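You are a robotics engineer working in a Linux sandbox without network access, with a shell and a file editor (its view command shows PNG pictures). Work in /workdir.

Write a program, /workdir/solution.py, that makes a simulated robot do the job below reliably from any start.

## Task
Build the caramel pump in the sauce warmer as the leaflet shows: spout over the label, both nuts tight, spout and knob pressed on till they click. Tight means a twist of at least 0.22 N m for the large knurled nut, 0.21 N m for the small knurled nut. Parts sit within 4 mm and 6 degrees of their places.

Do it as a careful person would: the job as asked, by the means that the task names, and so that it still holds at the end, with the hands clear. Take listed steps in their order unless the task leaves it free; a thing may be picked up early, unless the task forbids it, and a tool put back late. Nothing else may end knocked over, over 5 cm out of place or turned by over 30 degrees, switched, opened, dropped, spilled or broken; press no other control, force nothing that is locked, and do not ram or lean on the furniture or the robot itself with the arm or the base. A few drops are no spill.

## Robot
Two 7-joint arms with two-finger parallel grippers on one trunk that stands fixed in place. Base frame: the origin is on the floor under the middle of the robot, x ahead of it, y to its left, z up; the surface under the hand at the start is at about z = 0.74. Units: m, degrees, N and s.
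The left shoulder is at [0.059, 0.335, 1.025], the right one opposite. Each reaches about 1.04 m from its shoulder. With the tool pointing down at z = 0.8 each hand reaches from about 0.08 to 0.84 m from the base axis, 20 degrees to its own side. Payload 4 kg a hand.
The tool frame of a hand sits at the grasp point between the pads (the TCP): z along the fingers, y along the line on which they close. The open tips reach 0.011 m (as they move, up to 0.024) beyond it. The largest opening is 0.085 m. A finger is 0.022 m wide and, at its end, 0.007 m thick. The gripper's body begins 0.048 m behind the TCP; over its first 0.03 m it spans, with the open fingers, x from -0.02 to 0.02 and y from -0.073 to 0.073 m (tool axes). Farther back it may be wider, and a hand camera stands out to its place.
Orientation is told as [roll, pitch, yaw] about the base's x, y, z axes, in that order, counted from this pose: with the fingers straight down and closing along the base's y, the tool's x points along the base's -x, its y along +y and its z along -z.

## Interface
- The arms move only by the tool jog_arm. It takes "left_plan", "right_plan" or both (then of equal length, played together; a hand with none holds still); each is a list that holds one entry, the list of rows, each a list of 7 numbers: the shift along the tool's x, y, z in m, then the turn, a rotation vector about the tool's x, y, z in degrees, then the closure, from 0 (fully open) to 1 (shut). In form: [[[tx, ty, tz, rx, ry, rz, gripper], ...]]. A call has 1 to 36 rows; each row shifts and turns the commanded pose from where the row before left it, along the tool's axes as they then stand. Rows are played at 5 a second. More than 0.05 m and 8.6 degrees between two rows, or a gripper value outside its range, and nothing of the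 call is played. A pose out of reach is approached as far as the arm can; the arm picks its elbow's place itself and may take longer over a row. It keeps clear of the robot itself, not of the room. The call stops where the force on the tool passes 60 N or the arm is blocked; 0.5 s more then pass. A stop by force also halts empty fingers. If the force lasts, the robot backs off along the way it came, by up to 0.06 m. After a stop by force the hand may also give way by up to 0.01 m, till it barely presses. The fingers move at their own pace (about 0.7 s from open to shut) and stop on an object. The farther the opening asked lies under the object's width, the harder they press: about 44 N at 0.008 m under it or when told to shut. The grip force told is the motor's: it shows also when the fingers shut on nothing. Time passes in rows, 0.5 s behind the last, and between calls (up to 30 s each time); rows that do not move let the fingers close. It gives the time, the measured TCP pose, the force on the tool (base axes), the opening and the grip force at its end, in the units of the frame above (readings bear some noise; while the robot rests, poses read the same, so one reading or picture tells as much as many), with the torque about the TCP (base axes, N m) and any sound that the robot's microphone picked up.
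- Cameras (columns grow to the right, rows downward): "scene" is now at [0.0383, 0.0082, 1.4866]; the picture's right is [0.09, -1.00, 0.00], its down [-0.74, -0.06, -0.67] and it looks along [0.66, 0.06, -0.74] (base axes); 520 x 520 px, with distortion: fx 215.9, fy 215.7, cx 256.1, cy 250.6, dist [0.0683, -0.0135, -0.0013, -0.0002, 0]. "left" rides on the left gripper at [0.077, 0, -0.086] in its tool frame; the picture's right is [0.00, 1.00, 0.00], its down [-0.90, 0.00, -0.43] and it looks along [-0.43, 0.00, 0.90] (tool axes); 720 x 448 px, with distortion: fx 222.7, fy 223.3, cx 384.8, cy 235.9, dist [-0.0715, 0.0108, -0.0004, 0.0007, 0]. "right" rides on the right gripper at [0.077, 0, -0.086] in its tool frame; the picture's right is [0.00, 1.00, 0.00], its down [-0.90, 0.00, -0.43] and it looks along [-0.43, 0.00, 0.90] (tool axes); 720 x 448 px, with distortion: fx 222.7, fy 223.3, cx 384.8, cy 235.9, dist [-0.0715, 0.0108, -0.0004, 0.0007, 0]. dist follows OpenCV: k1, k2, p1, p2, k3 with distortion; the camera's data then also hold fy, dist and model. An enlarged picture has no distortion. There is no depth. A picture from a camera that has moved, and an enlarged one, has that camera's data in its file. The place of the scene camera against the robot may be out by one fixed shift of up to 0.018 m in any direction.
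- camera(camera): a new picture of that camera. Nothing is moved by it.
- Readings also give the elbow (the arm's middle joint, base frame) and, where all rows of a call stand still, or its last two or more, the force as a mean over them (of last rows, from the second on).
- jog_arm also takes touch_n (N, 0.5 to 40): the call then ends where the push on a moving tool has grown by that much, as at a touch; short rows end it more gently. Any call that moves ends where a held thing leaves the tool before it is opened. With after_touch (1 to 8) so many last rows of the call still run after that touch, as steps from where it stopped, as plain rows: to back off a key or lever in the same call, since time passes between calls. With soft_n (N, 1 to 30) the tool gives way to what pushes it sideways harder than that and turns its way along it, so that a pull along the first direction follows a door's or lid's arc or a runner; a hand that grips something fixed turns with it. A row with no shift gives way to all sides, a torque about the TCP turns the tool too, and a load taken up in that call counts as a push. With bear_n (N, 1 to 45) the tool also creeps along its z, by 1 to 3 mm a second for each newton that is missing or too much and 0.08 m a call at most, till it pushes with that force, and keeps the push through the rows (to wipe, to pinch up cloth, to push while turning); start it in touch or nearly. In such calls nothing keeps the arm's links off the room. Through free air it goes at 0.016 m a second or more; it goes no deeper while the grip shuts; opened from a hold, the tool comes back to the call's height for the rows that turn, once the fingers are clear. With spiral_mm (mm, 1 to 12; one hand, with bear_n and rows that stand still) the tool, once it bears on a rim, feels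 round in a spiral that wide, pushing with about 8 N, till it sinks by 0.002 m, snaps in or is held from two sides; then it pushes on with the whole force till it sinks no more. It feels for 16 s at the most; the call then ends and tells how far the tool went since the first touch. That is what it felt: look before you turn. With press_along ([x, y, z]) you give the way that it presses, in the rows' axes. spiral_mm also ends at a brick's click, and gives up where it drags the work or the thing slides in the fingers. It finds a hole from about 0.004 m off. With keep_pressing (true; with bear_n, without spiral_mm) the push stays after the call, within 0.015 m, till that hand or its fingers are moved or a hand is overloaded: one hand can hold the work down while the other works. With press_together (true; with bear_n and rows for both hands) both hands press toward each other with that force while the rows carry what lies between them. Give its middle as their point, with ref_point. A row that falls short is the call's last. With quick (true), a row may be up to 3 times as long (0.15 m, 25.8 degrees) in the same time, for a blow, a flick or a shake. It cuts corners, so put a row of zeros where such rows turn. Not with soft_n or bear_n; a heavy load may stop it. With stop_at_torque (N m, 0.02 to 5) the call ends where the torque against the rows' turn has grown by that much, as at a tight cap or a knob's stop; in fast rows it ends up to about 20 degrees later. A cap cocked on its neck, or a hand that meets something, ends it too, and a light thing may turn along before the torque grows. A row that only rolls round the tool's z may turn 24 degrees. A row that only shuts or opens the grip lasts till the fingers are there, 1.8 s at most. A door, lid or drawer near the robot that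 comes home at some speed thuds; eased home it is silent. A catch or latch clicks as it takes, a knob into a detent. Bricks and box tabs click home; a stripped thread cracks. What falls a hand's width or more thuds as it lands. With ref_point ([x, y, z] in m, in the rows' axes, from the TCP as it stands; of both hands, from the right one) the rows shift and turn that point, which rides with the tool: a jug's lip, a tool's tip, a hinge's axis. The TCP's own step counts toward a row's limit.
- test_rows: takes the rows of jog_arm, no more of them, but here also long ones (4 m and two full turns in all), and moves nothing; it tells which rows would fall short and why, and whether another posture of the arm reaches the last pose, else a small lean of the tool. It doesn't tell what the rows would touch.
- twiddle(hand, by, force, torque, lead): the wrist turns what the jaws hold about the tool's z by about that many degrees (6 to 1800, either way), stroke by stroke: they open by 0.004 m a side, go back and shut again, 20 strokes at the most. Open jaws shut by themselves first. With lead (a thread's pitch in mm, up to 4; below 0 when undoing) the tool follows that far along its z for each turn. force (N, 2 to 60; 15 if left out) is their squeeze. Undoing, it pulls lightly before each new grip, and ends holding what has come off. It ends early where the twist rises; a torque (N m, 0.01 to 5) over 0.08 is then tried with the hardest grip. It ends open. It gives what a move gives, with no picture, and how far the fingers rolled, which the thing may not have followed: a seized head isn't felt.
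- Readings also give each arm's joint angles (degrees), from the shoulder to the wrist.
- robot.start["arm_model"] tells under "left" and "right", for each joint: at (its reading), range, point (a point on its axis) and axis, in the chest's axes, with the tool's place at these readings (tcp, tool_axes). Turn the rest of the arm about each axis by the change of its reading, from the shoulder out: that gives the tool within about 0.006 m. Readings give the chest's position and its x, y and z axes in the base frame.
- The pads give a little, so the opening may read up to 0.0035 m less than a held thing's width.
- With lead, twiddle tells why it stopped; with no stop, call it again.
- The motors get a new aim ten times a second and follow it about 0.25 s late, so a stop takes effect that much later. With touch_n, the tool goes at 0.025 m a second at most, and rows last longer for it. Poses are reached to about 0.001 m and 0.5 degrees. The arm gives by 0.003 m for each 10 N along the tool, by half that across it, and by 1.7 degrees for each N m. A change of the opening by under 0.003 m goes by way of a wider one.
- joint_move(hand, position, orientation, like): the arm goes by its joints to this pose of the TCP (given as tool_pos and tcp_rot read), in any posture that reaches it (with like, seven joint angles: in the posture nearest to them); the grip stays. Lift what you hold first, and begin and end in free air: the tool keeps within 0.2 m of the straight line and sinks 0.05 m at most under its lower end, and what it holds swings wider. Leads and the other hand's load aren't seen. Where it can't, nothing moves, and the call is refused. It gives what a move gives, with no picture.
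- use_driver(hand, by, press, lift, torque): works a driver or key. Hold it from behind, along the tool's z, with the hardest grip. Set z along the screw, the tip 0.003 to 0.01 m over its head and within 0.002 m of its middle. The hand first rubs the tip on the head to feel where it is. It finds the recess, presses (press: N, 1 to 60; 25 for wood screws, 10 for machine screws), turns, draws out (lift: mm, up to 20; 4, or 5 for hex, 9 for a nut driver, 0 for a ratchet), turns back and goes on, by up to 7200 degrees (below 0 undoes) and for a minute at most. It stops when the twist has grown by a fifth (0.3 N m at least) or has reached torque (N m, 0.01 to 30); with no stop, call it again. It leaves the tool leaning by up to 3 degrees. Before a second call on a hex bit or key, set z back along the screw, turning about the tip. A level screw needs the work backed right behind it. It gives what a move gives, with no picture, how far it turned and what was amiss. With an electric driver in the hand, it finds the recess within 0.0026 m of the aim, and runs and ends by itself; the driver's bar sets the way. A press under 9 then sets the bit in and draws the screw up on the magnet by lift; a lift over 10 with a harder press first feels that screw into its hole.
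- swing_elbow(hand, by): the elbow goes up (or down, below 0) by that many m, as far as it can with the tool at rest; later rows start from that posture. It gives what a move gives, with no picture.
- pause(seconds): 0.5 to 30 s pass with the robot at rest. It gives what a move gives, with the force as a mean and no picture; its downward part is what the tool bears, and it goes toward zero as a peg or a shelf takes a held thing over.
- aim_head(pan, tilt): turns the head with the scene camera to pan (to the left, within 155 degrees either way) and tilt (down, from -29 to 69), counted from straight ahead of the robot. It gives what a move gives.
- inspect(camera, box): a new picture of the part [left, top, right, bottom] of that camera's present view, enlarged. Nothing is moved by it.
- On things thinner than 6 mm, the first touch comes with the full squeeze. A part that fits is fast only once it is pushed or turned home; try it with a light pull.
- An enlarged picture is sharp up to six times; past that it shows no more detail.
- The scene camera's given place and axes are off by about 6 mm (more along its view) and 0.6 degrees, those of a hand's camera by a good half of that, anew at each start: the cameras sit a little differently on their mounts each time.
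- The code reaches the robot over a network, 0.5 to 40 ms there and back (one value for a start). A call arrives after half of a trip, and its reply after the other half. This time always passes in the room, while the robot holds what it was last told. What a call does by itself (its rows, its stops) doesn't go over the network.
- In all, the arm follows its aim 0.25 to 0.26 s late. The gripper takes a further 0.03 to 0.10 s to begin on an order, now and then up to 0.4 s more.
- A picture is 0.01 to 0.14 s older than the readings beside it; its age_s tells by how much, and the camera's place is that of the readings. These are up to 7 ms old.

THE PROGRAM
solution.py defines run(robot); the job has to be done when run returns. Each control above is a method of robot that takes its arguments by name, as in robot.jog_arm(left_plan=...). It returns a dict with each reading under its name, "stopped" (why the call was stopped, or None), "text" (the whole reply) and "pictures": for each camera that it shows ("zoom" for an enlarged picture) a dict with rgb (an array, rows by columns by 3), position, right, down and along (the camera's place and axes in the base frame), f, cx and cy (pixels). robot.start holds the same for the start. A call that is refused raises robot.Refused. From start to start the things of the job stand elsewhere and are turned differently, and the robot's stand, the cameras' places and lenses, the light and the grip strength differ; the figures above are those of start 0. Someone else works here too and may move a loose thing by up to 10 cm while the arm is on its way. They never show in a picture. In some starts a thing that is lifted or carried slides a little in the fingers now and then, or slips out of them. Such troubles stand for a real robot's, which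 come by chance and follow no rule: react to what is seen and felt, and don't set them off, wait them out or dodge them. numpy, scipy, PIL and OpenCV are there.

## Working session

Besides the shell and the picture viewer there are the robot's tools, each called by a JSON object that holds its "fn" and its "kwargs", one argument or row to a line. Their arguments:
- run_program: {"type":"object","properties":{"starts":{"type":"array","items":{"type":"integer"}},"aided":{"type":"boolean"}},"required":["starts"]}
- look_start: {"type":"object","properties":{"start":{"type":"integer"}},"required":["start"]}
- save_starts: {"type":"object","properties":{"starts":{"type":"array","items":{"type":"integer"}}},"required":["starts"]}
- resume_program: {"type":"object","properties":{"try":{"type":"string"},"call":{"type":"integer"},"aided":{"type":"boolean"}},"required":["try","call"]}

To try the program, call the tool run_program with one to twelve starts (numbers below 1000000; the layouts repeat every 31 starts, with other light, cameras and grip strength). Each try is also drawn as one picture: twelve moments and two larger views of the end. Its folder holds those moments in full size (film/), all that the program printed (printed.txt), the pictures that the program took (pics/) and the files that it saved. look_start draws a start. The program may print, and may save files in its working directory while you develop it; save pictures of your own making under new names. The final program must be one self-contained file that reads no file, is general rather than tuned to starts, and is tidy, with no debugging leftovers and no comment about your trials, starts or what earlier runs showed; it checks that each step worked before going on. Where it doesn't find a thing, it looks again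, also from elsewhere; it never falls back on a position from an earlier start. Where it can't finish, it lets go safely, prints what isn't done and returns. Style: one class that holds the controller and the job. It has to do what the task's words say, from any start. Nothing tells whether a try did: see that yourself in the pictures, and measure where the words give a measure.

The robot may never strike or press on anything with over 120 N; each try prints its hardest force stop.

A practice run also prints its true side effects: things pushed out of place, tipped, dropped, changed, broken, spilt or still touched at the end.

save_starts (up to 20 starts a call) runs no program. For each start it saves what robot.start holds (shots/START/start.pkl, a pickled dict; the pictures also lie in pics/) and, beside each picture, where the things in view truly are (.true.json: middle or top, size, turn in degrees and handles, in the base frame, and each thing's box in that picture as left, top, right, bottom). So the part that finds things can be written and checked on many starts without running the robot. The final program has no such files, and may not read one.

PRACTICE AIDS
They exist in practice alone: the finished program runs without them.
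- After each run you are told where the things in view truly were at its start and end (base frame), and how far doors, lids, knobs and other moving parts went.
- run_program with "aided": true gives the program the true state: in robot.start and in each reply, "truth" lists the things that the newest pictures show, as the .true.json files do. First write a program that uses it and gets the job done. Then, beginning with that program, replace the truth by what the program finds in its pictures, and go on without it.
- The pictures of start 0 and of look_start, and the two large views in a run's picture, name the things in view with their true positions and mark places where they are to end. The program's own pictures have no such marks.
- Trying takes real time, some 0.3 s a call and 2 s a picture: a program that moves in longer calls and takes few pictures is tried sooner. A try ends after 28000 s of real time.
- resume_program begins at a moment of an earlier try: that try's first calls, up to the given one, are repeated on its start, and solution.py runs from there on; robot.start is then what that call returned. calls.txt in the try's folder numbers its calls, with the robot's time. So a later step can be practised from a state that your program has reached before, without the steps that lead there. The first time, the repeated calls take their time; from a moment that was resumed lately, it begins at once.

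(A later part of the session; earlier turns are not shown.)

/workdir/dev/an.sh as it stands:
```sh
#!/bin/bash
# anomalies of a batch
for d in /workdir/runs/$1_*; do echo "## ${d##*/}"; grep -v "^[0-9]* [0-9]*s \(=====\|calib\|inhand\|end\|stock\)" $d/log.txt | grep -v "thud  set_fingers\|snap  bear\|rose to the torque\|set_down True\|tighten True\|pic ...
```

```bash
cd /workdir; dev/an.sh 034 40 | cut -c1-150
```

```text
## 034_start258
53 156s study small ball True 0.56 v1 moved 0 err[ 0.8 -0.1  0.5] tilt 0.0/0
53 156s balls swapped False err[ 0.4 -0.2  0. ] tilt 0.0/0 err[-1.  -2.4  0.5] tilt 0.0/0
95 238s FORCED DROP body [ 0.2 -0.5 -0. ] gap 0
The body slipped out of the fingers.
100 246s REVIEW-FELL body False  [19. 16. 17. 20. 39.] -
The body does not sit in its place.
108 269s study body True 0.26 v2 moved 83 err[-109.4 -277.1   -1.6] tilt 23.9/139 yaw-73.4
114 285s study body True 0.29 v2 moved 57 err[-101.  -198.8  -21.7] tilt 0.0/139 yaw-75.0
148 376s study body True 0.31 v2 moved 57 err[ -82.4 -190.5  -21.6] tilt 0.1/139 yaw-87.8
154 394s study body True 0.26 v2 moved 214 err[-102.7 -146.5  -21.6] tilt 0.1/139 yaw-79.1
160 410s study body True 0.27 v2 moved 28 err[ -80.8 -132.8  -21.6] tilt 0.0/139 yaw-85.8
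164 421s study body True 0.29 v2 moved 4 err[ -81.  -121.9  -21.6] tilt 0.0/139 yaw-86.8
170 439s study body True 0.33 v2 moved 179 err[ -78.5 -120.6  -21.6] tilt 0.1/139 yaw-87.7
176 454s study body True 0.25 v2 moved 239 err[ -97.3 -158.8  -45.8] tilt 106.1/139 yaw14.6
208 543s study body True 0.31 v2 moved 59 err[-102.6 -206.6  -21.6] tilt 0.0/139 yaw-75.2
214 559s study body True 0.26 v2 moved 48 err[ -87.3 -222.7  -21.6] tilt 0.1/139 yaw-89.9
220 574s study body True 0.29 v2 moved 28 err[ -83.  -200.1  -21.6] tilt 0.1/139 yaw-85.7
226 590s study body True 0.27 v2 moved 19 err[ -83.5 -218.6  -21.6] tilt 0.0/139 yaw85.4
232 607s study body True 0.28 v2 moved 124 err[39.2  9.9 69.6] tilt 11.1/134 yaw68.6
238 624s study body True 0.30 v2 moved 95 err[-105.8 -161.5  -23.6] tilt 0.1/134 yaw-76.0
The fingers did not close on the body.
249 640s pick body False gap 41.8 
253 649s study body True 0.29 v2 moved 3 err[ -84.5 -123.   -23.6] tilt 0.0/134 yaw-85.9
The fingers did not close on the body.
263 665s pick body False gap 41.7 
267 674s study body True 0.29 v2 moved 2 err[ -84.7 -124.8  -23.6] tilt 0.1/134 yaw-85.7
The fingers did not close on the body.
279 699s pick body False gap 41.5 
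285 718s study body True 0.31 v2 moved 0 err[ -84.9 -125.1  -23.6] tilt 0.1/134 yaw-85.5
The body is no longer seen where it was.
290 734s pick body False gap 41.5 
295 752s study body True 0.31 v2 moved 0 err[ -85.2 -125.   -23.6] tilt 0.0/134 yaw-85.4
The body cannot be taken where it lies.
Stopped: no hand gets at the body. Not done: body, small ball, large ball, spring, plunger, cover, small nut, large nut, spout, first collar, second c
Traceback (most recent call last):
  File "solution.py", line 1911, in build
    self.install(step)
    ~~~~~~~~~~~~^^^^^^
  File "solution.py", line 2016, in install
    super().install(step)
## 034_start259
51 162s balls swapped False err[-1.1 -1.   0. ] tilt 0.0/0 err[0.6 0.7 0.5] tilt 0.0/0
68 188s FORCED DROP well [ 1.  -0.7  0. ] gap 0
The well slipped out of the fingers.
73 196s REVIEW-FELL well False  [27. 32. 34. 39. 66.] -
The well does not sit in its place.
79 215s study well True 0.31 v2 moved 14 err[-34.3  51.3 -58.2] tilt 180.0/113 yaw6.5
113 308s study well True 0.21 v2 moved 28 err[ -99.9 -214.3  -53.1] tilt 180.0/90 yaw-65.7
119 324s study well True 0.30 v2 moved 43 err[-109.  -186.6  -45.7] tilt 170.9/90 yaw-65.7
123 337s study well True 0.19 v2 moved 1 err[-107.3 -216.9  -53.1] tilt 180.0/90 yaw-65.2
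129 352s study well True 0.24 v2 moved 34 err[-108.2 -180.8  -53.1] tilt 180.0/90 yaw-64.5
135 369s study well True 0.43 v2 moved 70 err[  4.1 -13.5  24.9] tilt 164.7/90 yaw42.6
141 387s study well True 0.18 v2 moved 56 err[-104.5 -226.6  -53. ] tilt 180.0/90 yaw-65.1
171 472s study well True 0.29 v2 moved 16 err[-109.3 -181.3  -48.8] tilt 171.9/90 yaw-64.7
177 488s study well True 0.27 v2 moved 12 err[-109.  -237.9  -44.2] tilt 170.6/90 yaw-65.9
183 505s study well True 0.24 v2 moved 25 err[-124.9 -202.3  -35.2] tilt 90.3/90 yaw25.5
189 522s study well True 0.34 v2 moved 20 err[ -89.2 -207.4  -31. ] tilt 96.5/90 yaw-56.8
195 539s study well True 0.27 v2 moved 18 err[-109.3 -221.8  -37.1] tilt 173.3/90 yaw-64.8
195 539s plan well left relay [380. 217. 805.] tilt 33>60 pad [ 0.  0. 12.] 2s
The well is no longer seen where it was.
201 560s pick well False gap 64.2 
208 582s study well True 0.24 v2 moved 33 err[-67.6 141.9  96. ] tilt 163.3/180 yaw7.5
214 600s study well True 0.75 v2 moved 1 err[-0.4 -0.7 -0.2] tilt 180.0/180 yaw0.1
214 600s plan well right relay [ 370. -177.  805.] tilt 30>60 pad [ 0.  0. 12.] 1s
230 636s plan well right relay [380.  90. 740.] tilt 50>40 pad [ 0.  0. 84.] 1s
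301 774s lower body False h-seat 91.7 [-1.0, 1.2, 4.1]
312 794s lower body False h-seat 91.3 [-1.0, 1.4, 3.8]
318 810s lower body False h-seat 92.2 [0.3, 0.9, 4.1]
324 827s lower body False h-seat 92.3 [-0.4, 1.5, 3.9]
326 830s   ! jog_arm {'touch_n': 4} touch r2 c   sink
326 830s lower body False h-seat 92.3 [0.1, 0.6, -1.4]
348 884s lower body False h-seat 87.3 [-1.2, 3.3, 4.2]
359 905s lower body False h-seat 87.1 [-0.7, 2.3, 4.1]
366 922s lower body False h-seat 87.3 [0.5, 1.0, 2.5]
374 945s lower body False h-seat 86.5 [0.2, 1.5, 3.8]
384 971s lower body False h-seat 86.3 [1.3, 1.3, 4.5]
392 985s study body True 0.89 v1 moved 11 err[-0.5  0.3  0.5] tilt 0.1/0 yaw0.7
392 985s plan body left relay [556. 190. 740.] tilt 0>0 pad [ 28.   0. 104.] 1s
553 1258s FORCED DROP cover [1.8 0.6 0. ] gap 0
The cover slipped out of the fingers.
554 1260s   travel failed look left [610.7 -28.6 960.9] [33. 43.  0. 60.  0. 65.  0.] [33.5, 66.2, 9.9, 1.2, -7.9, 105.2, -36.0]
## 034_start260
51 158s study spout True 0.56 v1 moved 1 err[-0.1  0.4  0.3] tilt 96.4/97
55 166s study spring True 0.63 v2 moved 1 err[ 0.3 -0.8  0.9] tilt 0.1/0
59 174s balls swapped False err[-0.3 -0.6  0. ] tilt 0.0/0 err[-0.2 -0.2  0.5] tilt 0.0/65
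76 211s FORCED DROP well [0.5 0.3 0. ] gap 0
The well slipped out of the fingers.
81 218s REVIEW-FELL well False LODGED [37. 43. 45. 44. 88.] err[-0.2  0.4 -2.3] tilt 35.0/35 yaw0.0
The well does not sit in its place.
81 218s plan well left relay [400. 190. 740.] tilt 15>20 pad [ 0.  0. 84.] 2s
145 329s   ! jog_arm {} None  ['left hand out of reach, approached as far as the arm can'] lower
146 330s FORCED DROP body [ 3.3 -8.7  0. ] gap 0
The body slipped out of the fingers.
147 331s   travel failed look left [558.3  67.8 951. ] [28. 31.  0. 85. -0. 53.  0.] [27.4, 67.5, -50.5, 1.2, 50.5, 114.9, 65.3]
147 331s   travel failed look left [552.2  48.8 951. ] [ 32.  32.   0.  83.   6.  55. -28.] [27.4, 67.5, -50.5, 1.2, 50.5, 114.9, 65.3]
147 331s   travel failed look left [570.5  83.5 951. ] [23. 32.  0. 83. -6. 55. 28.] [27.4, 67.5, -50.5, 1.2, 50.5, 114.9, 65.3]
147 331s   travel failed look left [542.7  76.  939.4] [ 28.  24.   0. 101.  -0.  33.   0.] [27.4, 67.5, -50.5, 1.2, 50.5, 114.9, 65.3]
147 331s   travel failed park left [ 420.  580. 1080.] [-35.  17.   0.  79.   0.  83.  35.] [27.4, 67.5, -50.5, 1.2, 50.5, 114.9, 65.3]
148 339s   ! jog_arm {} None  ['left hand out of reach, approached as far as the arm can'] park
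153 352s REVIEW-FELL body False  [19. 19. 19. 19. 67.] -
The body does not sit in its place.
161 377s study body True 0.34 v2 moved 87 err[-3.   2.6 -2.9] tilt 100.1/56 yaw6.0
165 389s study body True 0.31 v2 moved 8 err[ -63.8 -226.1  -61.1] tilt 0.0/56 yaw-85.8
195 470s study body True 0.36 v2 moved 2 err[ -87.2 -228.6  -60.9] tilt 0.1/56 yaw-77.6
199 482s study body True 0.32 v2 moved 23 err[ -68.7 -294.6  -42.6] tilt 6.4/56 yaw-83.9
205 498s study body True 0.33 v2 moved 61 err[ -67.2 -324.7  -60.9] tilt 0.1/56 yaw89.8
211 516s study body True 0.35 v2 moved 19 err[-7.3  2.  -7.9] tilt 107.4/56 yaw5.7
215 530s study body True 0.28 v2 moved 27 err[3.4 1.5 1.4] tilt 102.6/56 yaw1.0
221 547s study body True 0.26 v2 moved 106 err[ -78.7 -265.7  -60.9] tilt 0.2/56 yaw-75.4
255 638s study body True 0.32 v2 moved 43 err[ -75.3 -353.6  -61.5] tilt 0.0/56 yaw-76.9
261 653s study body True 0.30 v2 moved 78 err[ -65.5 -318.9  -61.5] tilt 0.1/56 yaw-87.7
The body is no longer seen where it was.
265 668s pick body False gap 41.6 
270 686s study body True 0.31 v2 moved 1 err[ -86.8 -228.9  -61.5] tilt 0.0/56 yaw-79.2
The fingers did not close on the body.
286 713s pick body False gap 41.7 
293 732s study body True 0.40 v2 moved 150 err[ -93.7 -377.6  -42.1] tilt 9.6/56 yaw-84.7
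293 732s plan body right relay [366. -30. 740.] tilt 10>0 pad [ 28.   0. 104.] 1s
The body is no longer seen where it was.
296 740s pick body False gap 42.2 
302 752s study body True 0.32 v2 moved 115 err[ -85.3 -264.4  -61.5] tilt 0.1/56 yaw-80.3
The body is no longer seen where it was.
## 034_start261
53 158s balls swapped False err[-1.5  0.4 -0. ] tilt 0.0/0 err[-1.1 -0.   0.5] tilt 0.0/0
58 173s study well True 0.67 v2 moved 1 err[-0.6  0.3 -0.2] tilt 0.0/0 yaw-0.5
84 224s study body True 0.80 v2 moved 1 err[-0.9 -0.   0.3] tilt 0.2/0 yaw-0.4
157 353s FORCED DROP large ball [ 6.4  0.7 -0. ] gap 0
The large ball slipped out of the fingers.
162 359s REVIEW-FELL large ball True  [0. 0. 0.] err[-2.1  0.3  0. ] tilt 0.0/45 |body err[-0.8 -0.1  0.3] tilt 0.2/0 yaw0.3
191 411s study plunger True 0.71 v2 moved 1 err[-0.1 -0.7  0.2] tilt 0.1/0
209 457s FORCED DROP plunger [ 1.7 -1.  -0. ] gap 0
The plunger slipped out of the fingers.
214 464s REVIEW-FELL plunger False  [11. 12. 12. 13. 41.] - |body err[-0.5 -0.2  0.1] tilt 0.3/0 yaw0.2
The plunger does not sit in its place.
221 485s study plunger True 0.41 v2 moved 7 err[-219.1 -285.2  -60.8] tilt 0.0/135
The fingers did not close on the plunger.
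230 514s pick plunger False gap 18.0 
235 531s study plunger True 0.40 v2 moved 1 err[-219.3 -285.3  -60.8] tilt 0.0/135
The fingers did not close on the plunger.
252 571s pick plunger False gap 17.8 
257 587s study plunger True 0.35 v2 moved 1 err[-218.5 -284.9  -60.8] tilt 0.0/135
The fingers did not close on the plunger.
270 621s pick plunger False gap 18.0 
275 637s study plunger True 0.39 v2 moved 0 err[-218.6 -284.8  -60.8] tilt 0.0/135
The fingers did not close on the plunger.
291 677s pick plunger False gap 17.8 
296 693s study plunger True 0.37 v2 moved 1 err[-219.1 -285.4  -60.8] tilt 0.0/135
The plunger cannot be taken where it lies.
296 693s drag plunger right [ 456.9 -152.6  848. ] tilt 34 [-40.   0.   0.]
308 729s study plunger True 0.35 v2 moved 32 err[-219.6 -283.6  -60.8] tilt 0.0/135
The fingers did not close on the plunger.
320 760s pick plunger False gap 18.2 
325 776s study plunger True 0.38 v2 moved 2 err[-219.4 -285.1  -60.8] tilt 0.0/135
The fingers did not close on the plunger.
341 816s pick plunger False gap 18.1 
346 833s study plunger True 0.38 v2 moved 1 err[-218.7 -284.8  -60.8] tilt 0.0/135
The fingers did not close on the plunger.
357 863s pick plunger False gap 18.3 
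362 878s study plunger True 0.37 v2 moved 0 err[-218.4 -284.8  -60.8] tilt 0.0/135
The fingers did not close on the plunger.
376 914s pick plunger False gap 18.0 
381 931s study plunger True 0.37 v2 moved 1 err[-218.7 -285.1  -60.8] tilt 0.0/135
The plunger cannot be taken where it lies.
## 034_start262
50 152s study large ball True 0.52 v1 moved 1 err[ 0.2 -0.6 -0. ] tilt 0.0/0
53 164s balls swapped False err[ 0.2 -0.7 -0. ] tilt 0.0/0 err[ 0.6 -0.2  0.5] tilt 0.0/0
55 168s study large ball True 0.54 v1 moved 0 err[ 0.5 -0.5 -0. ] tilt 0.0/0
55 168s plan large ball None
The large ball cannot be taken where it lies.
55 168s drag large ball right [644.3 -64.9 787.8] tilt 28 [-31.5  -2.9   2.7]
58 180s   ! jog_arm {'touch_n': 2} touch r7    drag
65 191s study large ball True 0.56 v1 moved 18 err[ 0.4 -0.2 -0. ] tilt 0.0/107
170 380s FORCED DROP large ball [-0.  -1.4  0. ] gap 0
The large ball slipped out of the fingers.
175 386s REVIEW-FELL large ball True  [0. 0. 0.] err[ 0.8 -1.1  0. ] tilt 0.0/128 |body err[ 0.8 -0.2  0.4] tilt 0.1/0 yaw0.2
192 416s FORCED DROP spring [ 0.4 -3.8  0. ] gap 0
The spring slipped out of the fingers.
197 422s REVIEW-FELL spring False  [ 0.  0.  0. 28.] - |body err[ 0.9 -0.1  0.5] tilt 0.1/0 yaw0.0
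The spring does not sit in its place.
201 432s study spring True 0.40 v1 moved 2 err[-0.5 -0.8 -0. ] tilt 90.0/90
362 925s study spout True 0.56 v1 moved 0 err[-0.4 -0.3  0.3] tilt 96.7/97
379 965s study spout True 0.56 v1 moved 1 err[-0.4 -1.1  0.3] tilt 96.2/97
425 1062s FORCED DROP first collar [-2.4  5.3 -0. ] gap 0
The first collar slipped out of the fingers.
430 1069s REVIEW-FELL first collar False  [1. 1. 1. 1. 2.] - |body err[-0.9 -0.1  0.4] tilt 0.2/0 yaw0.4 |plunger err[ 0.3 -0.4 -0.1] tilt 1.0/0
The first collar does not sit in its place.
436 1084s study first collar True 0.68 v2 moved 1 err[ 0.2 -0.2  1. ] tilt 90.0/90
436 1084s plan first collar left relay [540.   90.  740.1] tilt 75>15 pad [0. 0. 6.] 10s
## 034_start263
53 161s balls swapped False err[-0.1 -0.  -0. ] tilt 0.0/0 err[-1.9  0.4  0.5] tilt 0.0/0
220 484s FORCED DROP cover [-0.5 -0.3  0. ] gap 0
The cover slipped out of the fingers.
225 492s REVIEW-FELL cover True  [85. 57. 56. 40.] err[-0.5  0.6 -0.1] tilt 0.0/0 yaw0.6 |body err[-0.2  0.5  0.3] tilt 0.0/0 yaw0.3 |plunger err[-0. 
244 533s FORCED DROP small nut [ 2.1 -0.8  0. ] gap 0
The small nut slipped out of the fingers.
249 540s REVIEW-FELL small nut True  [85. 64. 56. 46.] err[-0.   0.3  0.1] tilt 0.0/0 |body err[-0.   0.7  0.3] tilt 0.1/0 yaw0.1 |plunger err[-0.2 -0
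281 706s FORCED DROP large nut [-0.3  2.5 -0. ] gap 0
The large nut slipped out of the fingers.
282 707s   travel failed look left [588.1  66.5 956.1] [27. 34.  0. 78.  0. 56.  0.] [25.7, 65.4, 0.2, 2.9, -1.2, 116.7, 9.8]
282 707s   travel failed look left [582.4  47.4 956.1] [ 31.  35.   0.  76.   6.  58. -27.] [25.7, 65.4, 0.2, 2.9, -1.2, 116.7, 9.8]
282 707s   travel failed look left [599.9  82.5 956.1] [22. 35.  0. 76. -6. 58. 27.] [25.7, 65.4, 0.2, 2.9, -1.2, 116.7, 9.8]
282 707s   travel failed look left [575.9  72.5 944.8] [27. 27.  0. 95.  0. 36. -0.] [25.7, 65.4, 0.2, 2.9, -1.2, 116.7, 9.8]
282 707s   travel failed park left [ 420.  580. 1080.] [-35.  17.   0.  79.   0.  83.  35.] [25.7, 65.4, 0.2, 2.9, -1.2, 116.7, 9.8]
283 709s   ! jog_arm {} None  ['left hand out of reach, approached as far as the arm can'] park
288 723s REVIEW-FELL large nut True  [83. 63. 50. 44.] err[0.1 0.2 0. ] tilt 0.0/0 |body err[2.4 1.8 0.3] tilt 0.1/0 yaw-0.9 |plunger err[ 0.6  0.1 -0
305 859s study spout True 0.64 v2 moved 6 err[-1.   0.3 -0.6] tilt 100.3/102
335 936s FORCED DROP spout [-0.8 -0.2 -0. ] gap 13
335 936s still held
361 986s   ! jog_arm {} stopped in row 12 (right hand): the held thing left the tool; the commanded pose is now th   travel
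The first collar slipped out of the fingers.
383 1021s FORCED DROP first collar [-0.8 -1.9  0. ] gap 0
The first collar slipped out of the fingers.
388 1027s REVIEW-FELL first collar True  [85. 68. 59. 52.] err[0.3 0.1 0. ] tilt 0.0/0 |body err[ 1.4 -0.2  0.3] tilt 0.1/0 yaw1.1 |plunger err[-0.5  
## 034_start264
53 161s balls swapped False err[-0.6  0.   0. ] tilt 0.0/0 err[-0.7 -0.5  0.5] tilt 0.0/0
156 334s FORCED DROP large ball [ 1.7 -1.3 -0. ] gap 0
The large ball slipped out of the fingers.
161 339s REVIEW-FELL large ball True  [0. 0. 0.] err[0.1 0.4 0. ] tilt 0.0/57 |body err[-0.3 -0.3  0.4] tilt 0.1/0 yaw-0.2
238 475s   ! jog_arm {} None  ['left hand out of reach, approached as far as the arm can'] lower
239 476s FORCED DROP cover [ 0.8 -0.4  0. ] gap 0
The cover slipped out of the fingers.
240 477s   travel failed look left [561.2 -25.7 960.9] [35. 37.  0. 72. -0. 60.  0.] [36.1, 68.4, -20.8, 2.2, 22.2, 113.2, -36.3]
240 477s   travel failed look left [575.4 -11.7 960.9] [31. 38.  0. 69. -6. 62. 26.] [36.1, 68.4, -20.8, 2.2, 22.2, 113.2, -36.3]
240 477s   travel failed look left [552.7 -43.7 960.9] [ 40.  38.   0.  69.   6.  62. -26.] [36.1, 68.4, -20.8, 2.2, 22.2, 113.2, -36.3]
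240 477s   travel failed look left [546.5 -15.2 949.2] [35. 30.  0. 90. -0. 38.  0.] [36.1, 68.4, -20.8, 2.2, 22.2, 113.2, -36.3]
240 477s   travel failed park left [ 420.  580. 1080.] [-35.  17.   0.  79.   0.  83.  35.] [36.1, 68.4, -20.8, 2.2, 22.2, 113.2, -36.3]
241 479s   ! jog_arm {} None  ['left hand out of reach, approached as far as the arm can'] park
246 492s REVIEW-FELL cover True  [83. 58. 55. 37.] err[-0.3  0.5 -0.1] tilt 0.0/0 yaw-0.2 |body err[-0.7 -0.3  0.5] tilt 0.1/0 yaw-0.2 |plunger err[-0
263 519s FORCED DROP small nut [ 0.  -0.2  0. ] gap 0
The small nut slipped out of the fingers.
268 526s REVIEW-FELL small nut True  [83. 64. 55. 50.] err[-0.6  0.5  0.1] tilt 0.0/0 |body err[-0.7  0.6  0.6] tilt 0.1/0 yaw-0.2 |plunger err[-0.4  
301 682s FORCED DROP large nut [-10.7  -3.3   0. ] gap 0
The large nut slipped out of the fingers.
306 689s REVIEW-FELL large nut False  [19. 18. 17. 17. 60.] - |body err[-0.6  0.5  0.6] tilt 0.1/0 yaw-1.0 |plunger err[-7.7 -2.1 -1.1] tilt 0.7/10
The large nut does not sit in its place.
314 716s study large nut True 0.34 v2 moved 32 err[ -61.1 -251.5 -103. ] tilt 92.5/157
318 727s study large nut True 0.23 v2 moved 7 err[  1.7 -31.6 -31.1] tilt 90.5/157
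350 815s study large nut True 0.34 v2 moved 223 err[-109.  -246.6 -102.8] tilt 89.9/157
356 830s study large nut True 0.30 v2 moved 71 err[-111.  -239.9 -102.8] tilt 87.7/157
360 842s study large nut True 0.29 v2 moved 2 err[ -60.9 -347.5 -102.8] tilt 88.1/157
392 928s study large nut True 0.28 v2 moved 2 err[ -61.  -336.9 -103.3] tilt 88.3/157
396 938s study large nut True 0.47 v2 moved 15 err[ -71.6 -364.8  -98.3] tilt 112.2/157
396 938s plan large nut right relay [ 640. -499.  762.] tilt 9>15 pad [0. 0. 9.] 6s
The fingers did not close on the large nut.
407 960s pick large nut False gap 50.9 
411 969s study large nut True 0.39 v2 moved 17 err[ -79.4 -369.2  -83.9] tilt 93.7/157
411 969s plan large nut right relay [ 530.  -550.   740.1] tilt 55>40 pad [0. 0. 9.] 5s
The large nut is no longer seen where it was.
414 983s pick large nut False gap 50.9 
418 992s study large nut True 0.38 v2 moved 1 err[ -79.2 -369.9  -83.9] tilt 92.5/157
418 992s plan large nut right relay [ 530.  -550.   740.1] tilt 54>40 pad [0. 0. 9.] 6s
The fingers did not close on the large nut.
430 1018s pick large nut False gap 51.4 
434 1027s study large nut True 0.38 v2 moved 1 err[ -79.6 -369.8  -83.9] tilt 92.4/157
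## 034_start265
53 163s balls swapped False err[-0.5  0.6  0. ] tilt 0.0/0 err[ 0.  -0.6  0.5] tilt 0.0/0
57 173s study well True 0.90 v1 moved 100 err[-0.1 -0.3 -0. ] tilt 0.0/0 yaw-0.2
203 427s   ! jog_arm {} None thud  lower
204 428s FORCED DROP plunger [ 7.9  6.5 -0. ] gap 0
The plunger slipped out of the fingers.
209 434s REVIEW-FELL plunger False  [11. 10. 11. 11. 32.] - |body err[0.7 0.2 0.6] tilt 0.1/0 yaw0.0
The plunger does not sit in its place.
215 450s study plunger True 0.41 v2 moved 0 err[-325.9 -291.6   41.9] tilt 0.0/94
The fingers did not close on the plunger.
223 472s pick plunger False gap 18.0 
227 479s study plunger True 0.42 v2 moved 0 err[-325.9 -291.2   41.9] tilt 0.1/94
The fingers did not close on the plunger.
237 502s pick plunger False gap 17.9 
241 509s study plunger True 0.43 v2 moved 0 err[-326.  -291.2   41.9] tilt 0.1/94
The fingers did not close on the plunger.
249 530s pick plunger False gap 17.9 
253 537s study plunger True 0.45 v2 moved 0 err[-326.4 -291.1   41.9] tilt 0.1/94
The fingers did not close on the plunger.
263 564s pick plunger False gap 18.4 
267 572s study plunger True 0.45 v2 moved 0 err[-326.9 -290.7   42. ] tilt 0.2/94
The plunger cannot be taken where it lies.
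Stopped: no hand gets at the plunger. Not done: plunger, cover, small nut, large nut, spout, first collar, second collar, knob.
Traceback (most recent call last):
  File "solution.py", line 1911, in build
    self.install(step)
    ~~~~~~~~~~~~^^^^^^
  File "solution.py", line 2016, in install
    super().install(step)
    ~~~~~~~~~~~~~~~^^^^^^
  File "solution.py", line 1894, in install
    put = self.bring(thing, step)
  File "solution.py", line 1746, in bring
    self.drag(thing)
    ~~~~~~~~~^^^^^^^
  File "solution.py", line 1666, in drag
    hand, opening, path = self.plan_drag(thing)
                          ~~~~~~~~~~~~~~^^^^^^^
  File "solution.py", line 1976, in plan_drag
    h,o,p=super().plan_drag(t);tool=p[0];way=(p[-1]-p[0])[:3,3];s.say('drag',t.name,h,tool[:3,3]*1e3,f'tilt {between(tool[:3,2],-Z):.0f}',way*1e3);ret
          ~~~~~~~~~~~~~~~~~^^^
## 034_start266
53 162s balls swapped False err[-0.6 -0.1 -0. ] tilt 0.0/0 err[-0.3 -0.4  0.5] tilt 0.0/0
166 360s lower spring False h-seat 80.3 [-0.5, -0.5, 1.0]
226 463s   ! jog_arm {} stopped in row 9 (left hand): the held thing left the tool; the commanded pose is now the    travel
The cover slipped out of the fingers.
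246 497s FORCED DROP cover [ 1.2 -1.3 -0. ] gap 0
The cover slipped out of the fingers.
251 504s REVIEW-FELL cover True  [83. 54. 52. 38.] err[ 0.3  0.6 -0.1] tilt 0.0/0 yaw-0.2 |body err[-0.7  0.   0.3] tilt 0.2/0 yaw0.6 |plunger err[-0.
266 537s FORCED DROP small nut [12.8 -7.8 -0. ] gap 0
The small nut slipped out of the fingers.
271 544s REVIEW-FELL small nut False  [38. 36. 37. 38. 27.] - |body err[-0.9 -0.4  0.4] tilt 0.1/0 yaw0.4 |plunger err[-1.1 -0.2 -0. ] tilt 0.8/1
The small nut does not sit in its place.
279 570s study small nut True 0.32 v2 moved 24 err[-101.4 -231.6 -108.2] tilt 90.0/90
283 581s study small nut True 0.29 v2 moved 2 err[ -54.2 -333.  -108.3] tilt 88.2/90
315 666s study small nut True 0.22 v2 moved 15 err[ -55.5 -361.  -108. ] tilt 92.1/90
321 680s study small nut True 0.42 v2 moved 60 err[-103.4 -178.3 -108. ] tilt 90.9/90
353 766s study small nut True 0.21 v2 moved 1 err[ -54.3 -359.  -108.5] tilt 89.1/90
359 781s study small nut True 0.33 v2 moved 51 err[-101.6 -295.9 -108.4] tilt 89.9/90
365 796s study small nut True 0.42 v2 moved 69 err[-105.5 -244.5 -108.6] tilt 90.5/90
371 811s study small nut True 0.62 v2 moved 58 err[ -86.6 -308.1 -104.2] tilt 0.0/90
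The fingers did not close on the small nut.
382 831s pick small nut False gap 37.9 
388 843s study small nut True 0.35 v2 moved 43 err[-104.5 -346.6 -108.5] tilt 92.0/90
396 864s study small nut True 0.51 v2 moved 21 err[ -81.8 -141.8 -100.6] tilt 31.5/90
396 864s plan small nut right relay [ 450.  -170.   740.1] tilt 12>20 pad [0. 0. 9.] 9s
The fingers did not close on the small nut.
405 884s pick small nut False gap 38.0 
411 897s study small nut True 0.57 v2 moved 116 err[ -56.5 -255.1 -108.6] tilt 101.2/90
411 897s plan small nut right relay [ 700.  -301.   755.5] tilt 15>0 pad [0. 0. 9.] 7s
The fingers did not close on the small nut.
422 920s pick small nut False gap 38.0 
426 928s study small nut True 0.58 v2 moved 2 err[ -57.2 -255.8 -107.2] tilt 101.9/90
426 928s plan small nut right relay [ 700.  -301.   755.5] tilt 7>15 pad [0. 0. 9.] 7s
The fingers did not close on the small nut.
435 949s pick small nut False gap 38.2 
439 956s study small nut True 0.61 v2 moved 5 err[ -56.6 -260.2 -109.6] tilt 102.0/90
439 956s plan small nut right relay [ 700.  -301.   755.5] tilt 24>15 pad [0. 0. 9.] 6s
The small nut cannot be taken where it lies.
Stopped: no hand gets at the small nut. Not done: small nut, large nut, spout, first collar, second collar, knob.
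Traceback (most recent call last):
  File "solution.py", line 1911, in build
## 034_start267
51 155s study spring True 0.47 v1 moved 1 err[ 1.  -1.1 -0.1] tilt 90.0/90
55 161s study small ball True 0.57 v1 moved 1 err[-0.1 -1.5  0.4] tilt 0.0/0
55 161s balls swapped False err[-0.7 -0.3 -0. ] tilt 0.0/0 err[-0.1 -1.5  0.4] tilt 0.0/0
117 282s study small ball True 0.56 v1 moved 0 err[-0.4 -1.3  0.4] tilt 0.0/0
170 358s study spring True 0.46 v1 moved 1 err[ 1.1 -0.5 -0.1] tilt 89.9/90
239 485s FORCED DROP cover [-0.7 -5.  -0. ] gap 0
The cover slipped out of the fingers.
244 493s REVIEW-FELL cover False  [33. 30. 27. 25. 37.] - |body err[ 0.8 -0.6  0.5] tilt 0.0/0 yaw0.2 |plunger err[ 0.8 -0.2 -0. ] tilt 0.8/0
The cover does not sit in its place.
250 507s study cover True 0.21 v2 moved 2 err[  0.2   2.3 -13.9] tilt 0.0/35 yaw0.8
281 577s study cover True 0.30 v2 moved 55 err[-8.8 -6.5 35. ] tilt 40.2/35 yaw-3.4
311 650s study cover True 0.28 v2 moved 14 err[ -2.2   3.8 -13.8] tilt 0.0/35 yaw2.1
311 650s plan cover right relay [575.1 144.9 740.1] tilt 32>10 pad [-8.  0.  5.] 1s
The fingers did not close on the cover.
324 668s pick cover False gap 64.6 
328 675s REVIEW-FELL cover False LODGED [41. 43. 45. 43. 82.] err[ 0.8 -0.1 -0.1] tilt 35.2/35 yaw0.4 |body err[ 1.  -0.6  0.6] tilt 0.0/0 yaw0.0 |plu
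The cover does not sit in its place.
328 675s plan cover right relay [584.9 144.9 740.1] tilt 35>0 pad [-8.  0.  5.] 1s
The cover is no longer seen where it was.
347 725s pick cover False gap 64.4 
352 740s study cover True 0.87 v1 moved 67 err[ 0.5 -0.   0. ] tilt 0.0/0 yaw-0.3
376 779s lower cover False h-seat 22.1 [-0.2, -0.4, -0.3]
385 791s lower cover False h-seat 21.8 [0.3, -0.1, -0.7]
392 801s lower cover False h-seat 21.7 [-1.4, -0.3, 0.3]
471 1026s FORCED DROP large nut [-3.4  3.4 -0. ] gap 0
The large nut slipped out of the fingers.
476 1033s REVIEW-FELL large nut True  [82. 65. 57. 55.] err[ 1.3 -0.4  0.1] tilt 0.0/0 |body err[ 1.  -0.6  0.6] tilt 0.0/0 yaw0.7 |plunger err[ 1.2  
495 1163s study spout True 0.58 v1 moved 1 err[-0.8 -2.3 -0.1] tilt 96.3/97
531 1240s FORCED DROP spout [ 0.1 -1.3 -0. ] gap 13
531 1240s still held
613 1378s   ! jog_arm {} None thud  lower
614 1379s FORCED DROP knob [ 0.9  1.  -0. ] gap 0
The knob slipped out of the fingers.
619 1386s REVIEW-FELL knob False  [1. 1. 1. 1. 1.] - |body err[ 1.  -1.6  0.6] tilt 0.0/0 yaw1.7 |plunger err[ 0.8 -0.9 -0.1] tilt 0.9/0
The knob does not sit in its place.
Stopped: the knob was not found. Not done: knob.
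Traceback (most recent call last):
  File "solution.py", line 1911, in build
    self.install(step)
    ~~~~~~~~~~~~^^^^^^
```

```bash
cd /workdir; cat src/60_handling.py src/50_planning.py
```

```text
    # ---------------------------------------------------------------------------- handling

    def pick(self, thing, move):
        """Take a thing as planned, after a last look, and lift it."""
        hand, grasp, spot = move.hand, move.grasp, move.grasp.site
        self.opening[hand] = spot.opening
        thing.misses += 1
        if not self.travel(hand, backed(thing.pose @ move.take, grasp.approach)):
            self.failed_grasps.append((hand, thing.pose @ move.take))
            return False
        view = self.snap(hand, place(thing.pose, thing.points))
        self.explain(view, thing)
        pose = self.fit(thing, thing.pose, [view] + thing.views, self.resting_play(thing.pose))
        found_again = norm(thing.pose[:3, 3] - thing.missed_at) < 0.005
        if (not found_again and self.share_seen(thing, pose, view) > 0.5
                and self.rate(thing, pose[None], [view])[0] < FAINT):
            print(f'The {thing.name} is no longer seen where it was.')
            thing.missed_at = thing.pose[:3, 3]
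            self.follow(hand, [backed(self.aim[hand], 0.02)])
            return False
        thing.pose, tool = pose, pose @ move.take
        reached = (self.settle(hand, backed(tool, grasp.approach), 1.2 * MM)
                   and self.follow(hand, [backed(tool, 3 * MM)], step=0.005, touch_n=6)
                   and self.settle(hand, tool))
        asked = spot.width - 3.5 * MM if spot.hold == 'pinch' else 0
        thing.least_gap = max(spot.width - 4 * MM, asked + 0.5 * MM)
        thing.grip_opening = spot.opening
        if reached:
            self.set_fingers(hand, asked)
        if not reached or not thing.least_gap < self.gap(hand) < spot.width + 3 * MM:
            if not (reached and self.tell_balls_apart(thing, self.gap(hand))):
                print(f'The fingers did not close on the {thing.name}.')
                self.failed_grasps.append((hand, tool))
            self.set_fingers(hand, spot.opening)
            self.follow(hand, [backed(tool, grasp.approach)], step=0.01)
            return False
        move.origin = tool @ np.linalg.inv(move.leave)
        missed = (np.linalg.inv(self.pose(hand)) @ tool)[:3, 3] * [1, 0, 1]
        thing.grip = frame(missed) @ np.linalg.inv(move.leave)
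        thing.pose, self.held = None, thing
        if not self.follow(hand, [shifted(tool, 0.02 * Z)], step=0.005, touch_n=20):
            return False
        thing.misses = 0
        return True

    def tell_balls_apart(self, thing, width):
        """Let the balls change names if the one between the fingers has the other's width."""
        for other in (self.things[name] for name in BALLS if thing.name in BALLS):
            loose = other is not thing and other.name not in self.built
            if loose and abs(width - other.size) < 2 * MM:
                thing.pose, other.pose = other.pose, thing.pose
                return True
        return False

    def share_seen(self, thing, pose, view):
        """How much of a thing's outline in this pose a view can show."""
        points, shown = outline(thing, place(np.linalg.inv(pose), self.camera(view)[None, :3, 3]))
        return self.unhidden(thing, view, place(pose, points[shown])).mean()

    def tool_for(self, pose, height):
        """The tool's pose that holds the held thing in this pose, but with its origin that high."""
        return shifted(pose, (height - pose[2, 3]) * Z) @ np.linalg.inv(self.held.grip)

    def held_height(self, hand):
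        return (self.pose(hand) @ self.held.grip)[2, 3]

    def sink(self, hand, pose, height, step, touch):
        """Lower the held thing in this pose to that height; False if it touches on the way."""
        return self.follow(hand, [self.tool_for(pose, height)], step=step, touch_n=touch)

    def let_go(self, move):
        """Open the fingers and draw them back from the thing that they held."""
        hand, thing, self.held = move.hand, self.held, None
        thing.pose, self.aim[hand] = self.pose(hand) @ thing.grip, self.pose(hand)
        self.set_fingers(hand, move.grasp.site.opening)
        self.follow(hand, [backed(self.aim[hand], move.grasp.approach)], step=0.01)

    def set_down(self, move, pose):
        """Stand the held thing in this pose, lowering it until it touches."""
        hand, thing, height = move.hand, self.held, pose[2, 3]
        if not self.travel(hand, self.tool_for(pose, height + 0.025)):
            return False
        if self.sink(hand, pose, height + 0.008, 0.005, 3):
            self.sink(hand, pose, height - 0.006, 0.002, 3)
        self.let_go(move)
        thing.pose, thing.laid = shifted(pose, (thing.pose - pose)[:3, 3] * [1, 1, 0]), True
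        return True

    def bear(self, hand, force, rows, path=()):
        """Let the hand creep straight down until it pushes with that force, and keep it so."""
        down = (-self.aim[hand][2, :3]).tolist()
        return self.follow(hand, path, 0.004, rows, bear_n=force, press_along=down)

    def drag(self, thing):
        """Draw a thing that no grasp gets at into the open, with a light push on its top."""
        print(f'The {thing.name} cannot be taken where it lies.')
        hand, opening, path = self.plan_drag(thing)
        self.opening[hand], thing.misses = opening, 0
        self.failed_grasps.append((hand, path[0]))
        if (self.travel(hand, shifted(path[0], 0.03 * Z))
                and self.settle(hand, shifted(path[0], 0.008 * Z))):
            self.follow(hand, [shifted(path[0], -0.008 * Z)], step=0.002, touch_n=2)
            path = shifted(path, (self.aim[hand] - path[0])[2, 3] * Z)
            self.bear(hand, 3, 0, [path[0], path[0], *path])
            self.follow(hand, [shifted(self.aim[hand], 0.04 * Z)], step=0.01)
            tips = backed(path, -fingertip(opening))[:, :3, 3]
            thing.pose = shifted(thing.pose, 0.8 * (tips[-1] - tips[0]))
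            thing.dropped = thing.may_lie = True
        self.set_fingers(hand, FULL_OPENING)

    def insert(self, move, step):
        """Bring the held thing over its seat and put it in; try again if it catches on the rim."""
        hand, thing, seat = move.hand, self.held, self.seat(step)
        top = self.threshold(step)
        if not self.travel(hand, self.tool_for(seat, top + 0.02)):
            return False
        nudges, thing.tries = np.roll(NUDGES, -thing.tries, 0), thing.tries + 1
        for nudge in nudges:
            if self.lower(hand, step, shifted(seat, nudge)):
                self.let_go(move)
                return True
            print(f'The {thing.name} did not go in.')
            lift = (top + 0.015 - self.held_height(hand)) * Z
            if not self.follow(hand, [shifted(self.pose(hand), lift)], step=0.008):
                return False
        return False

    def lower(self, hand, step, pose):
        """One try at putting the held thing in; True if it got to where it is to be let go."""
        if step.part in OVER_THE_ROD:
            tip = self.rod_tip()
            threaded = shifted(pose, (tip - pose[:3, 3]) * [1, 1, 0] * (step.part == 'large nut'))
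            if not (self.settle(hand, self.tool_for(threaded, tip[2] + 0.006))
                    and self.sink(hand, threaded, step.entry + 0.012, 0.005, 5)):
                return False
        if not (self.sink(hand, pose, step.entry + 0.006, 0.005, 4)
                and self.settle(hand, self.tool_for(pose, step.entry + 0.003), 0.45 * MM)):
            return False
        if step.seat < step.release:
            self.sink(hand, pose, step.release + MM, 0.003, 3)
            return self.held_height(hand) < step.release + 0.005
        self.snapped = False
        for force in (5, 8, 14, 20) if step.pressed else (5, 7, 7):
            before = self.held_height(hand)
            self.bear(hand, force, int(np.clip((before - step.seat) / 0.0028 + 5, 8, 28)))
            height = self.held_height(hand)
            if self.snapped if step.pressed else abs(height - step.seat) < 0.0025:
                return True
            if height < step.seat - 0.005 or (height > step.entry - 0.003 and force > 5):
                return False
        return height < step.seat + 0.01 and not step.pressed

    def carry(self, thing, move, step):
        """Take a thing and leave it as planned; if that fails, put it back or at least down."""
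        hand = move.hand
        try:
            done = self.pick(thing, move) and (
                self.insert(move, step) if step and move.final else self.set_down(move, move.end))
            if self.held:
                self.failed_grasps += [(hand, end @ move.leave) for end in (move.origin, move.end)]
            return done
        finally:
            if self.held and not self.set_down(move, move.origin):
                self.sink(hand, self.pose(hand) @ thing.grip, TABLE, 0.005, 3)
                self.let_go(move)

    def bring(self, thing, step=None):
        """One move of a thing toward its seat, or out of the way; True once it is there."""
        if not thing.lodged:
            self.locate(thing)
        goal, rise, thing.lodged = None, 0, False
        if step:
            goal = shifted(self.seat(step), (step.release - step.seat) * Z)
            rise = self.threshold(step) + 0.025 - step.release
        move = self.plan(thing, goal, rise)
        if move is None or thing.misses > 3:
            self.drag(thing)
            return False
        try:
            return self.carry(thing, move, step) and move.final
        except InterruptedError as slip:
            print(slip)
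            self.failed_grasps.append((move.hand, move.origin @ move.leave))
            return False

    # ---------------------------------------------------------------------------- planning

    def strain(self, hand, poses):
        """How awkward these tool poses are for an arm; infinite out of its reach."""
        joints, within = self.joints(hand, poses)
        swivel, shoulder, _, elbow, twist, bend, roll = np.moveaxis(joints, -1, 0)
        cost = ((np.maximum(35 - elbow, 0) / 15) ** 2 + (roll / 130) ** 4
                + (np.maximum(bend - 95, 0) / 15) ** 2 + (twist / 100) ** 2
                + (np.maximum(swivel - 35, 0) / 20) ** 2 + (np.maximum(12 - shoulder, 0) / 10) ** 2
                + (np.maximum(28 - self.least_bend(joints), 0) / 10) ** 2)
        return np.where(within, cost, np.inf)

    def misgiving(self, hand, poses):
        """A cost for tool poses that are like those in which this hand has just failed."""
        return sum(5 * (norm(poses[:, :3, 3] - failed[:3, 3]) < 0.012)
                   * (dot(poses[:, :3, :3], failed[:3, :3]).min(-1) > 0.95)
                   for failed_hand, failed in self.failed_grasps if failed_hand == hand)

    def stop(self, thing, choices, pose, rise, reach=None):
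        """A pose where a thing is taken or left: the tool's poses for all its turns and grasps
        there, and their cost for each hand as far as the arm and the bare table decide it."""
        tools = pose @ thing.turns[:, None] @ choices.poses
        lowest = np.einsum('kgi,gni->kgn', tools[..., 2, :3], choices.corners).min(-1)
        possible = (tools[..., 2, 3] + lowest > TABLE + 0.9 * MM) & (tools[..., 2, 2] < 0.2)
        tool = tools[possible]
        approach = np.broadcast_to(choices.approaches, possible.shape)[possible]
        needed = [tool, shifted(tool, rise * Z), shifted(backed(tool, approach), 0.025 * Z)]
        needed += [reach(tool)] if reach else []
        costs = np.full((2, *possible.shape), np.inf)
        for cost, hand in zip(costs, HANDS):
            cost[possible] = np.max([self.strain(hand, poses) for poses in needed], 0)
            cost[possible] += (between(tool[:, :3, 2], -Z) / 28) ** 2
            cost[possible] += self.misgiving(hand, tool)
        square = thing.name not in STOOD_FIRST or pose[2, 2] > 0.99
        return SimpleNamespace(pose=pose, tools=tools, costs=costs, square=square, checked=False)

    def lies_square(self, thing):
        """Whether a thing can be taken so that it is known well enough how it sits in the hand."""
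        on_its_side = abs(thing.pose[2, 2]) < 0.5
        return not (self.leans(thing, thing.pose) or on_its_side and self.propped(thing))

    def check_room(self, stop, choices, maps):
        """Add to a stop's costs for what stands in the hand's way there."""
        stop.checked = True
        turns, grips = np.nonzero(np.isfinite(stop.costs).any(0))
        for opening in np.unique(choices.openings[grips]):
            chosen = np.flatnonzero(choices.openings[grips] == opening)
            width = choices.grasps[grips[chosen[0]]].site.width
            fingers = np.vstack([self.finger_points(opening), self.finger_points(width)[::3]])
            fingers, palm = np.float32(fingers), np.float32(self.hand_points)
            for part in np.array_split(chosen, len(chosen) // 300 + 1):
                tools, way = stop.tools[turns[part], grips[part]], choices.approaches[grips[part]]
                tools = np.float32([backed(tools, share * way) for share in (0, 0.4, 1)])
                tips = self.clearance(maps, place(tools, fingers)).min(1) < 0.8 * MM
                hand = self.clearance(maps, place(tools[::2], palm)).min(1) < 2 * MM
                cost = [12, 8, 3, 1] @ tips[1:] + [12, 8, 3] @ hand[2:]
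                stop.costs[:, turns[part], grips[part]] += np.where(tips[0] | hand[1], np.inf, cost)

    def room_maps(self, thing):
        """Height maps of all else, from one that lets the fingers brush by to a roomy one."""
        maps = [self.height_map(margin * MM, [thing.name]) for margin in (0, 1, 3, 7)]
        return np.array([cv2.erode(maps[0], np.ones((3, 3))), *maps])

    def free_spots(self, thing):
        """Bare places on the table: near the thing, between the arms and before each arm."""
        bare = self.height_map(0, [thing.name])[::10, ::10] < TABLE + MM
        spots = MAP_CORNER + 0.01 * np.argwhere(bare)
        room = distance_transform_edt(bare)[bare] * 0.01
        room = np.minimum(room, self.inside_table(spots) + 0.02) - 0.5 * thing.size
        cramped = (room < 0.025) - 3 * np.minimum(room, 0.075)
        wishes = (thing.pose[:2, 3], (0.38, 0), (0.48, 0.25), (0.48, -0.25))
        return [spots[np.argmin(norm(spots - wish) + cramped)] for wish in wishes]

    @staticmethod
    def choices(thing):
        """A thing's grasps as arrays, with the corners of the hand that may come lowest in each."""
        if thing.choices is None:
            found = grasps(thing)
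            openings = np.array([grasp.site.opening for grasp in found])
            corners = {}
            for spot in thing.sites:
                solids = finger_solids(spot.opening) + finger_solids(spot.width)[::5]
                corners[spot.opening] = np.vstack([surface(solid, 1)
                                                   for solid in solids + HAND_SOLIDS[::3]])
            thing.choices = SimpleNamespace(
                grasps=found, openings=openings,
                corners=np.array([corners[opening] for opening in openings]),
                poses=np.array([grasp.pose for grasp in found]),
                costs=np.array([grasp.cost for grasp in found]),
                approaches=np.array([grasp.approach for grasp in found]),
                firm=np.array([grasp.site.hold == 'firm' for grasp in found]))
        return thing.choices

    def plan(self, thing, goal=None, rise=0.0):
        """The next move that brings a thing to the goal, or else to a bare place: straight there
        if a grasp suits both ends, or first to the table to be taken anew; None if none does."""
        choices = self.choices(thing)
        maps = self.room_maps(thing)
        stops = [self.stop(thing, choices, thing.pose, 0.05)]
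        if goal is not None:
            stops.append(self.stop(thing, choices, goal, rise))
            stops[1].costs[..., ~choices.firm] = np.inf
            stops[0].square &= self.lies_square(thing)
        first_relay = len(stops)
        while True:
            ends = np.full(len(stops), np.inf)
            ends[1:2 if goal is not None else None] = 0
            costs = np.array([stop.costs.min(1) for stop in stops])
            costs[first_relay:] += np.array([2 * norm(stop.pose[:2, 3] - thing.pose[:2, 3])
                                             for stop in stops[first_relay:]]).reshape(-1, 1, 1)
            values, switch = ends, np.array([[0.7 * (hand != self.active)] for hand in HANDS])
            firsts = [0 if stop.square or goal is None else first_relay for stop in stops]
            for _ in range(5):
                arrivals = costs + values[:, None, None]
                onward = {first: arrivals[first:].min(0, initial=np.inf) for first in {*firsts}}
                totals = costs + [onward[first] for first in firsts] + choices.costs + RELAY_COST
                values = np.minimum(ends, totals.min((1, 2)))
            totals[0] += switch
            path, moves = [0], []
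            while np.isfinite(values[0]) and ends[path[-1]] and len(path) < 6:
                moves.append(np.unravel_index(totals[path[-1]].argmin(), totals.shape[1:]))
                first = firsts[path[-1]]
                path.append(first + arrivals[first:, moves[-1][0], moves[-1][1]].argmin())
            unchecked = [stops[index] for index in path if not stops[index].checked]
            for stop in unchecked:
                self.check_room(stop, choices, maps)
            if unchecked:
                continue
            if len(stops) > first_relay or values[0] < 3 * RELAY_COST:
                break
            for spot in self.free_spots(thing):
                for rest in thing.rests:
                    sweep = 360 / (thing.symmetry if abs(rest[2, 2]) > 0.99 else 1)
                    poses = spun(grid(spot[:1], spot[1:], [TABLE], np.arange(0, sweep, 45))) @ rest
                    stops += [self.stop(thing, choices, pose, 0.05) for pose in poses]
        if not moves:
            return None
        hand, index = moves[0]
        take, leave = (thing.turns[stops[i].costs[hand, :, index].argmin()] @ choices.poses[index]
                       for i in path[:2])
        return SimpleNamespace(hand=HANDS[hand], grasp=choices.grasps[index], take=take,
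                               leave=leave, end=stops[path[1]].pose, final=not ends[path[1]])

    def ways_out(self, thing):
        """Short shifts along which a thing is free to slide, those to more room and reach first."""
        ways = 0.04 * turn(np.arange(0, 360, 30)[:, None] * Z) @ X
        points = place(thing.pose, thing.points) + 2 * MM * Z
        stages = np.multiply.outer((0, 0.3, 0.6, 1), ways)
        room = distance_to(self.obstacles(thing), points + stages[:, :, None])
        inside, ends = (room == 0).sum(2), points.mean(0) + ways
        merit = (np.minimum(room[-1], 0.05).mean(1) + np.minimum(self.inside_table(ends), 0.08)
                 - np.maximum(norm(np.abs(ends[:, :2]) - SHOULDER[:2]), 0.65))
        return [ways[index] for index in np.argsort(-merit)
                if inside[:, index].max() == inside[0, index]]

    def touches(self, thing):
        """Tool poses with the fingertips on top of a thing, their costs, and the opening: shut,
        but for a ball, which is cradled between the tips."""
        centre = place(thing.pose, thing.centre[None])[0]
        hulls = [place(thing.pose, hull) for hull in thing.hulls]
        tops = np.array([[*hull.mean(0)[:2], hull[:, 2].max()] for hull in hulls])
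        slopes = (-45, -34, -26, -18, -9, 0, 9, 18, 26, 34, 45)
        central = np.argsort(norm(tops - centre))[:2]
        trials = grid(slopes, slopes, range(0, 360, 30), (-1, 0, 1), central)
        leans, yaws, edges = trials[:, :3] * [1, 1, 0], trials[:, 2:3], trials[:, 3:4]
        tops = tops[trials[:, 4]]
        axes = turn(leans) @ turn(yaws * Z) @ FINGERS_DOWN
        costs = norm(leans) / 20 + 100 * norm(tops - centre)
        if thing.name in BALLS:
            contacts = (fingertip(0) + 0.33 * thing.size) * Z + 6 * MM * edges * X
            tools = frame(centre, axes) @ frame(-contacts)
            return tools, costs + np.abs(edges[:, 0]), 0.75 * thing.size
        corners = np.clip(7 * axes[:, 2], -1, 1) * [9.5 * MM, 6.5 * MM, 0]
        contacts = fingertip(0) * Z + edges * corners
        return frame(tops, axes) @ frame(-contacts), costs + 2 * edges[:, 0], 0

    def plan_drag(self, thing):
        """A hand, its opening, and its poses from the top of a thing along a way out; it keeps its
        lean or rights itself as it goes."""
        tools, costs, opening = self.touches(thing)
        outer = np.float32(np.vstack([self.hand_points, self.finger_points(opening)]))
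        maps = self.room_maps(thing)[:4]
        heights = np.maximum(maps[0], self.height_map(0) - 2 * MM) if opening == 0 else maps[0]
        free = np.concatenate([self.clearance(heights, place(part, outer)) > 0
                               for part in np.array_split(np.float32(tools), 10)])
        free &= np.isfinite([self.strain(hand, tools) for hand in HANDS]).any(0)
        kept = np.flatnonzero(free)[np.argsort(costs[free])[:300]]
        tools, costs = tools[kept], costs[kept]
        tips, upright = backed(tools, -fingertip(opening))[:, :3, 3], swing(tools[:, :3, 2], -Z)
        ways = self.ways_out(thing) if len(kept) else ()
        for length, way, righting in product((1, 0.5), ways, (0, 0.8)):
            paths = np.array([frame(tips + share * way, turn(share * righting * upright))
                              @ frame(-tips) @ tools for share in np.linspace(0, length, 5)])
            tight = self.clearance(maps, place(paths, outer)).min(1) < MM
            needed = np.vstack([paths, shifted(paths[:1], 0.04 * Z)])
            totals = np.array([self.strain(hand, needed).max(0) + self.misgiving(hand, tools)
                               for hand in HANDS])
            totals += costs + np.where(tight[0], np.inf, [12, 8, 3] @ tight[1:])
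            if np.isfinite(totals.min()):
                side, index = np.unravel_index(totals.argmin(), totals.shape)
                return HANDS[side], opening, paths[:, index]
        raise RuntimeError(f'no hand gets at the {thing.name}')
```

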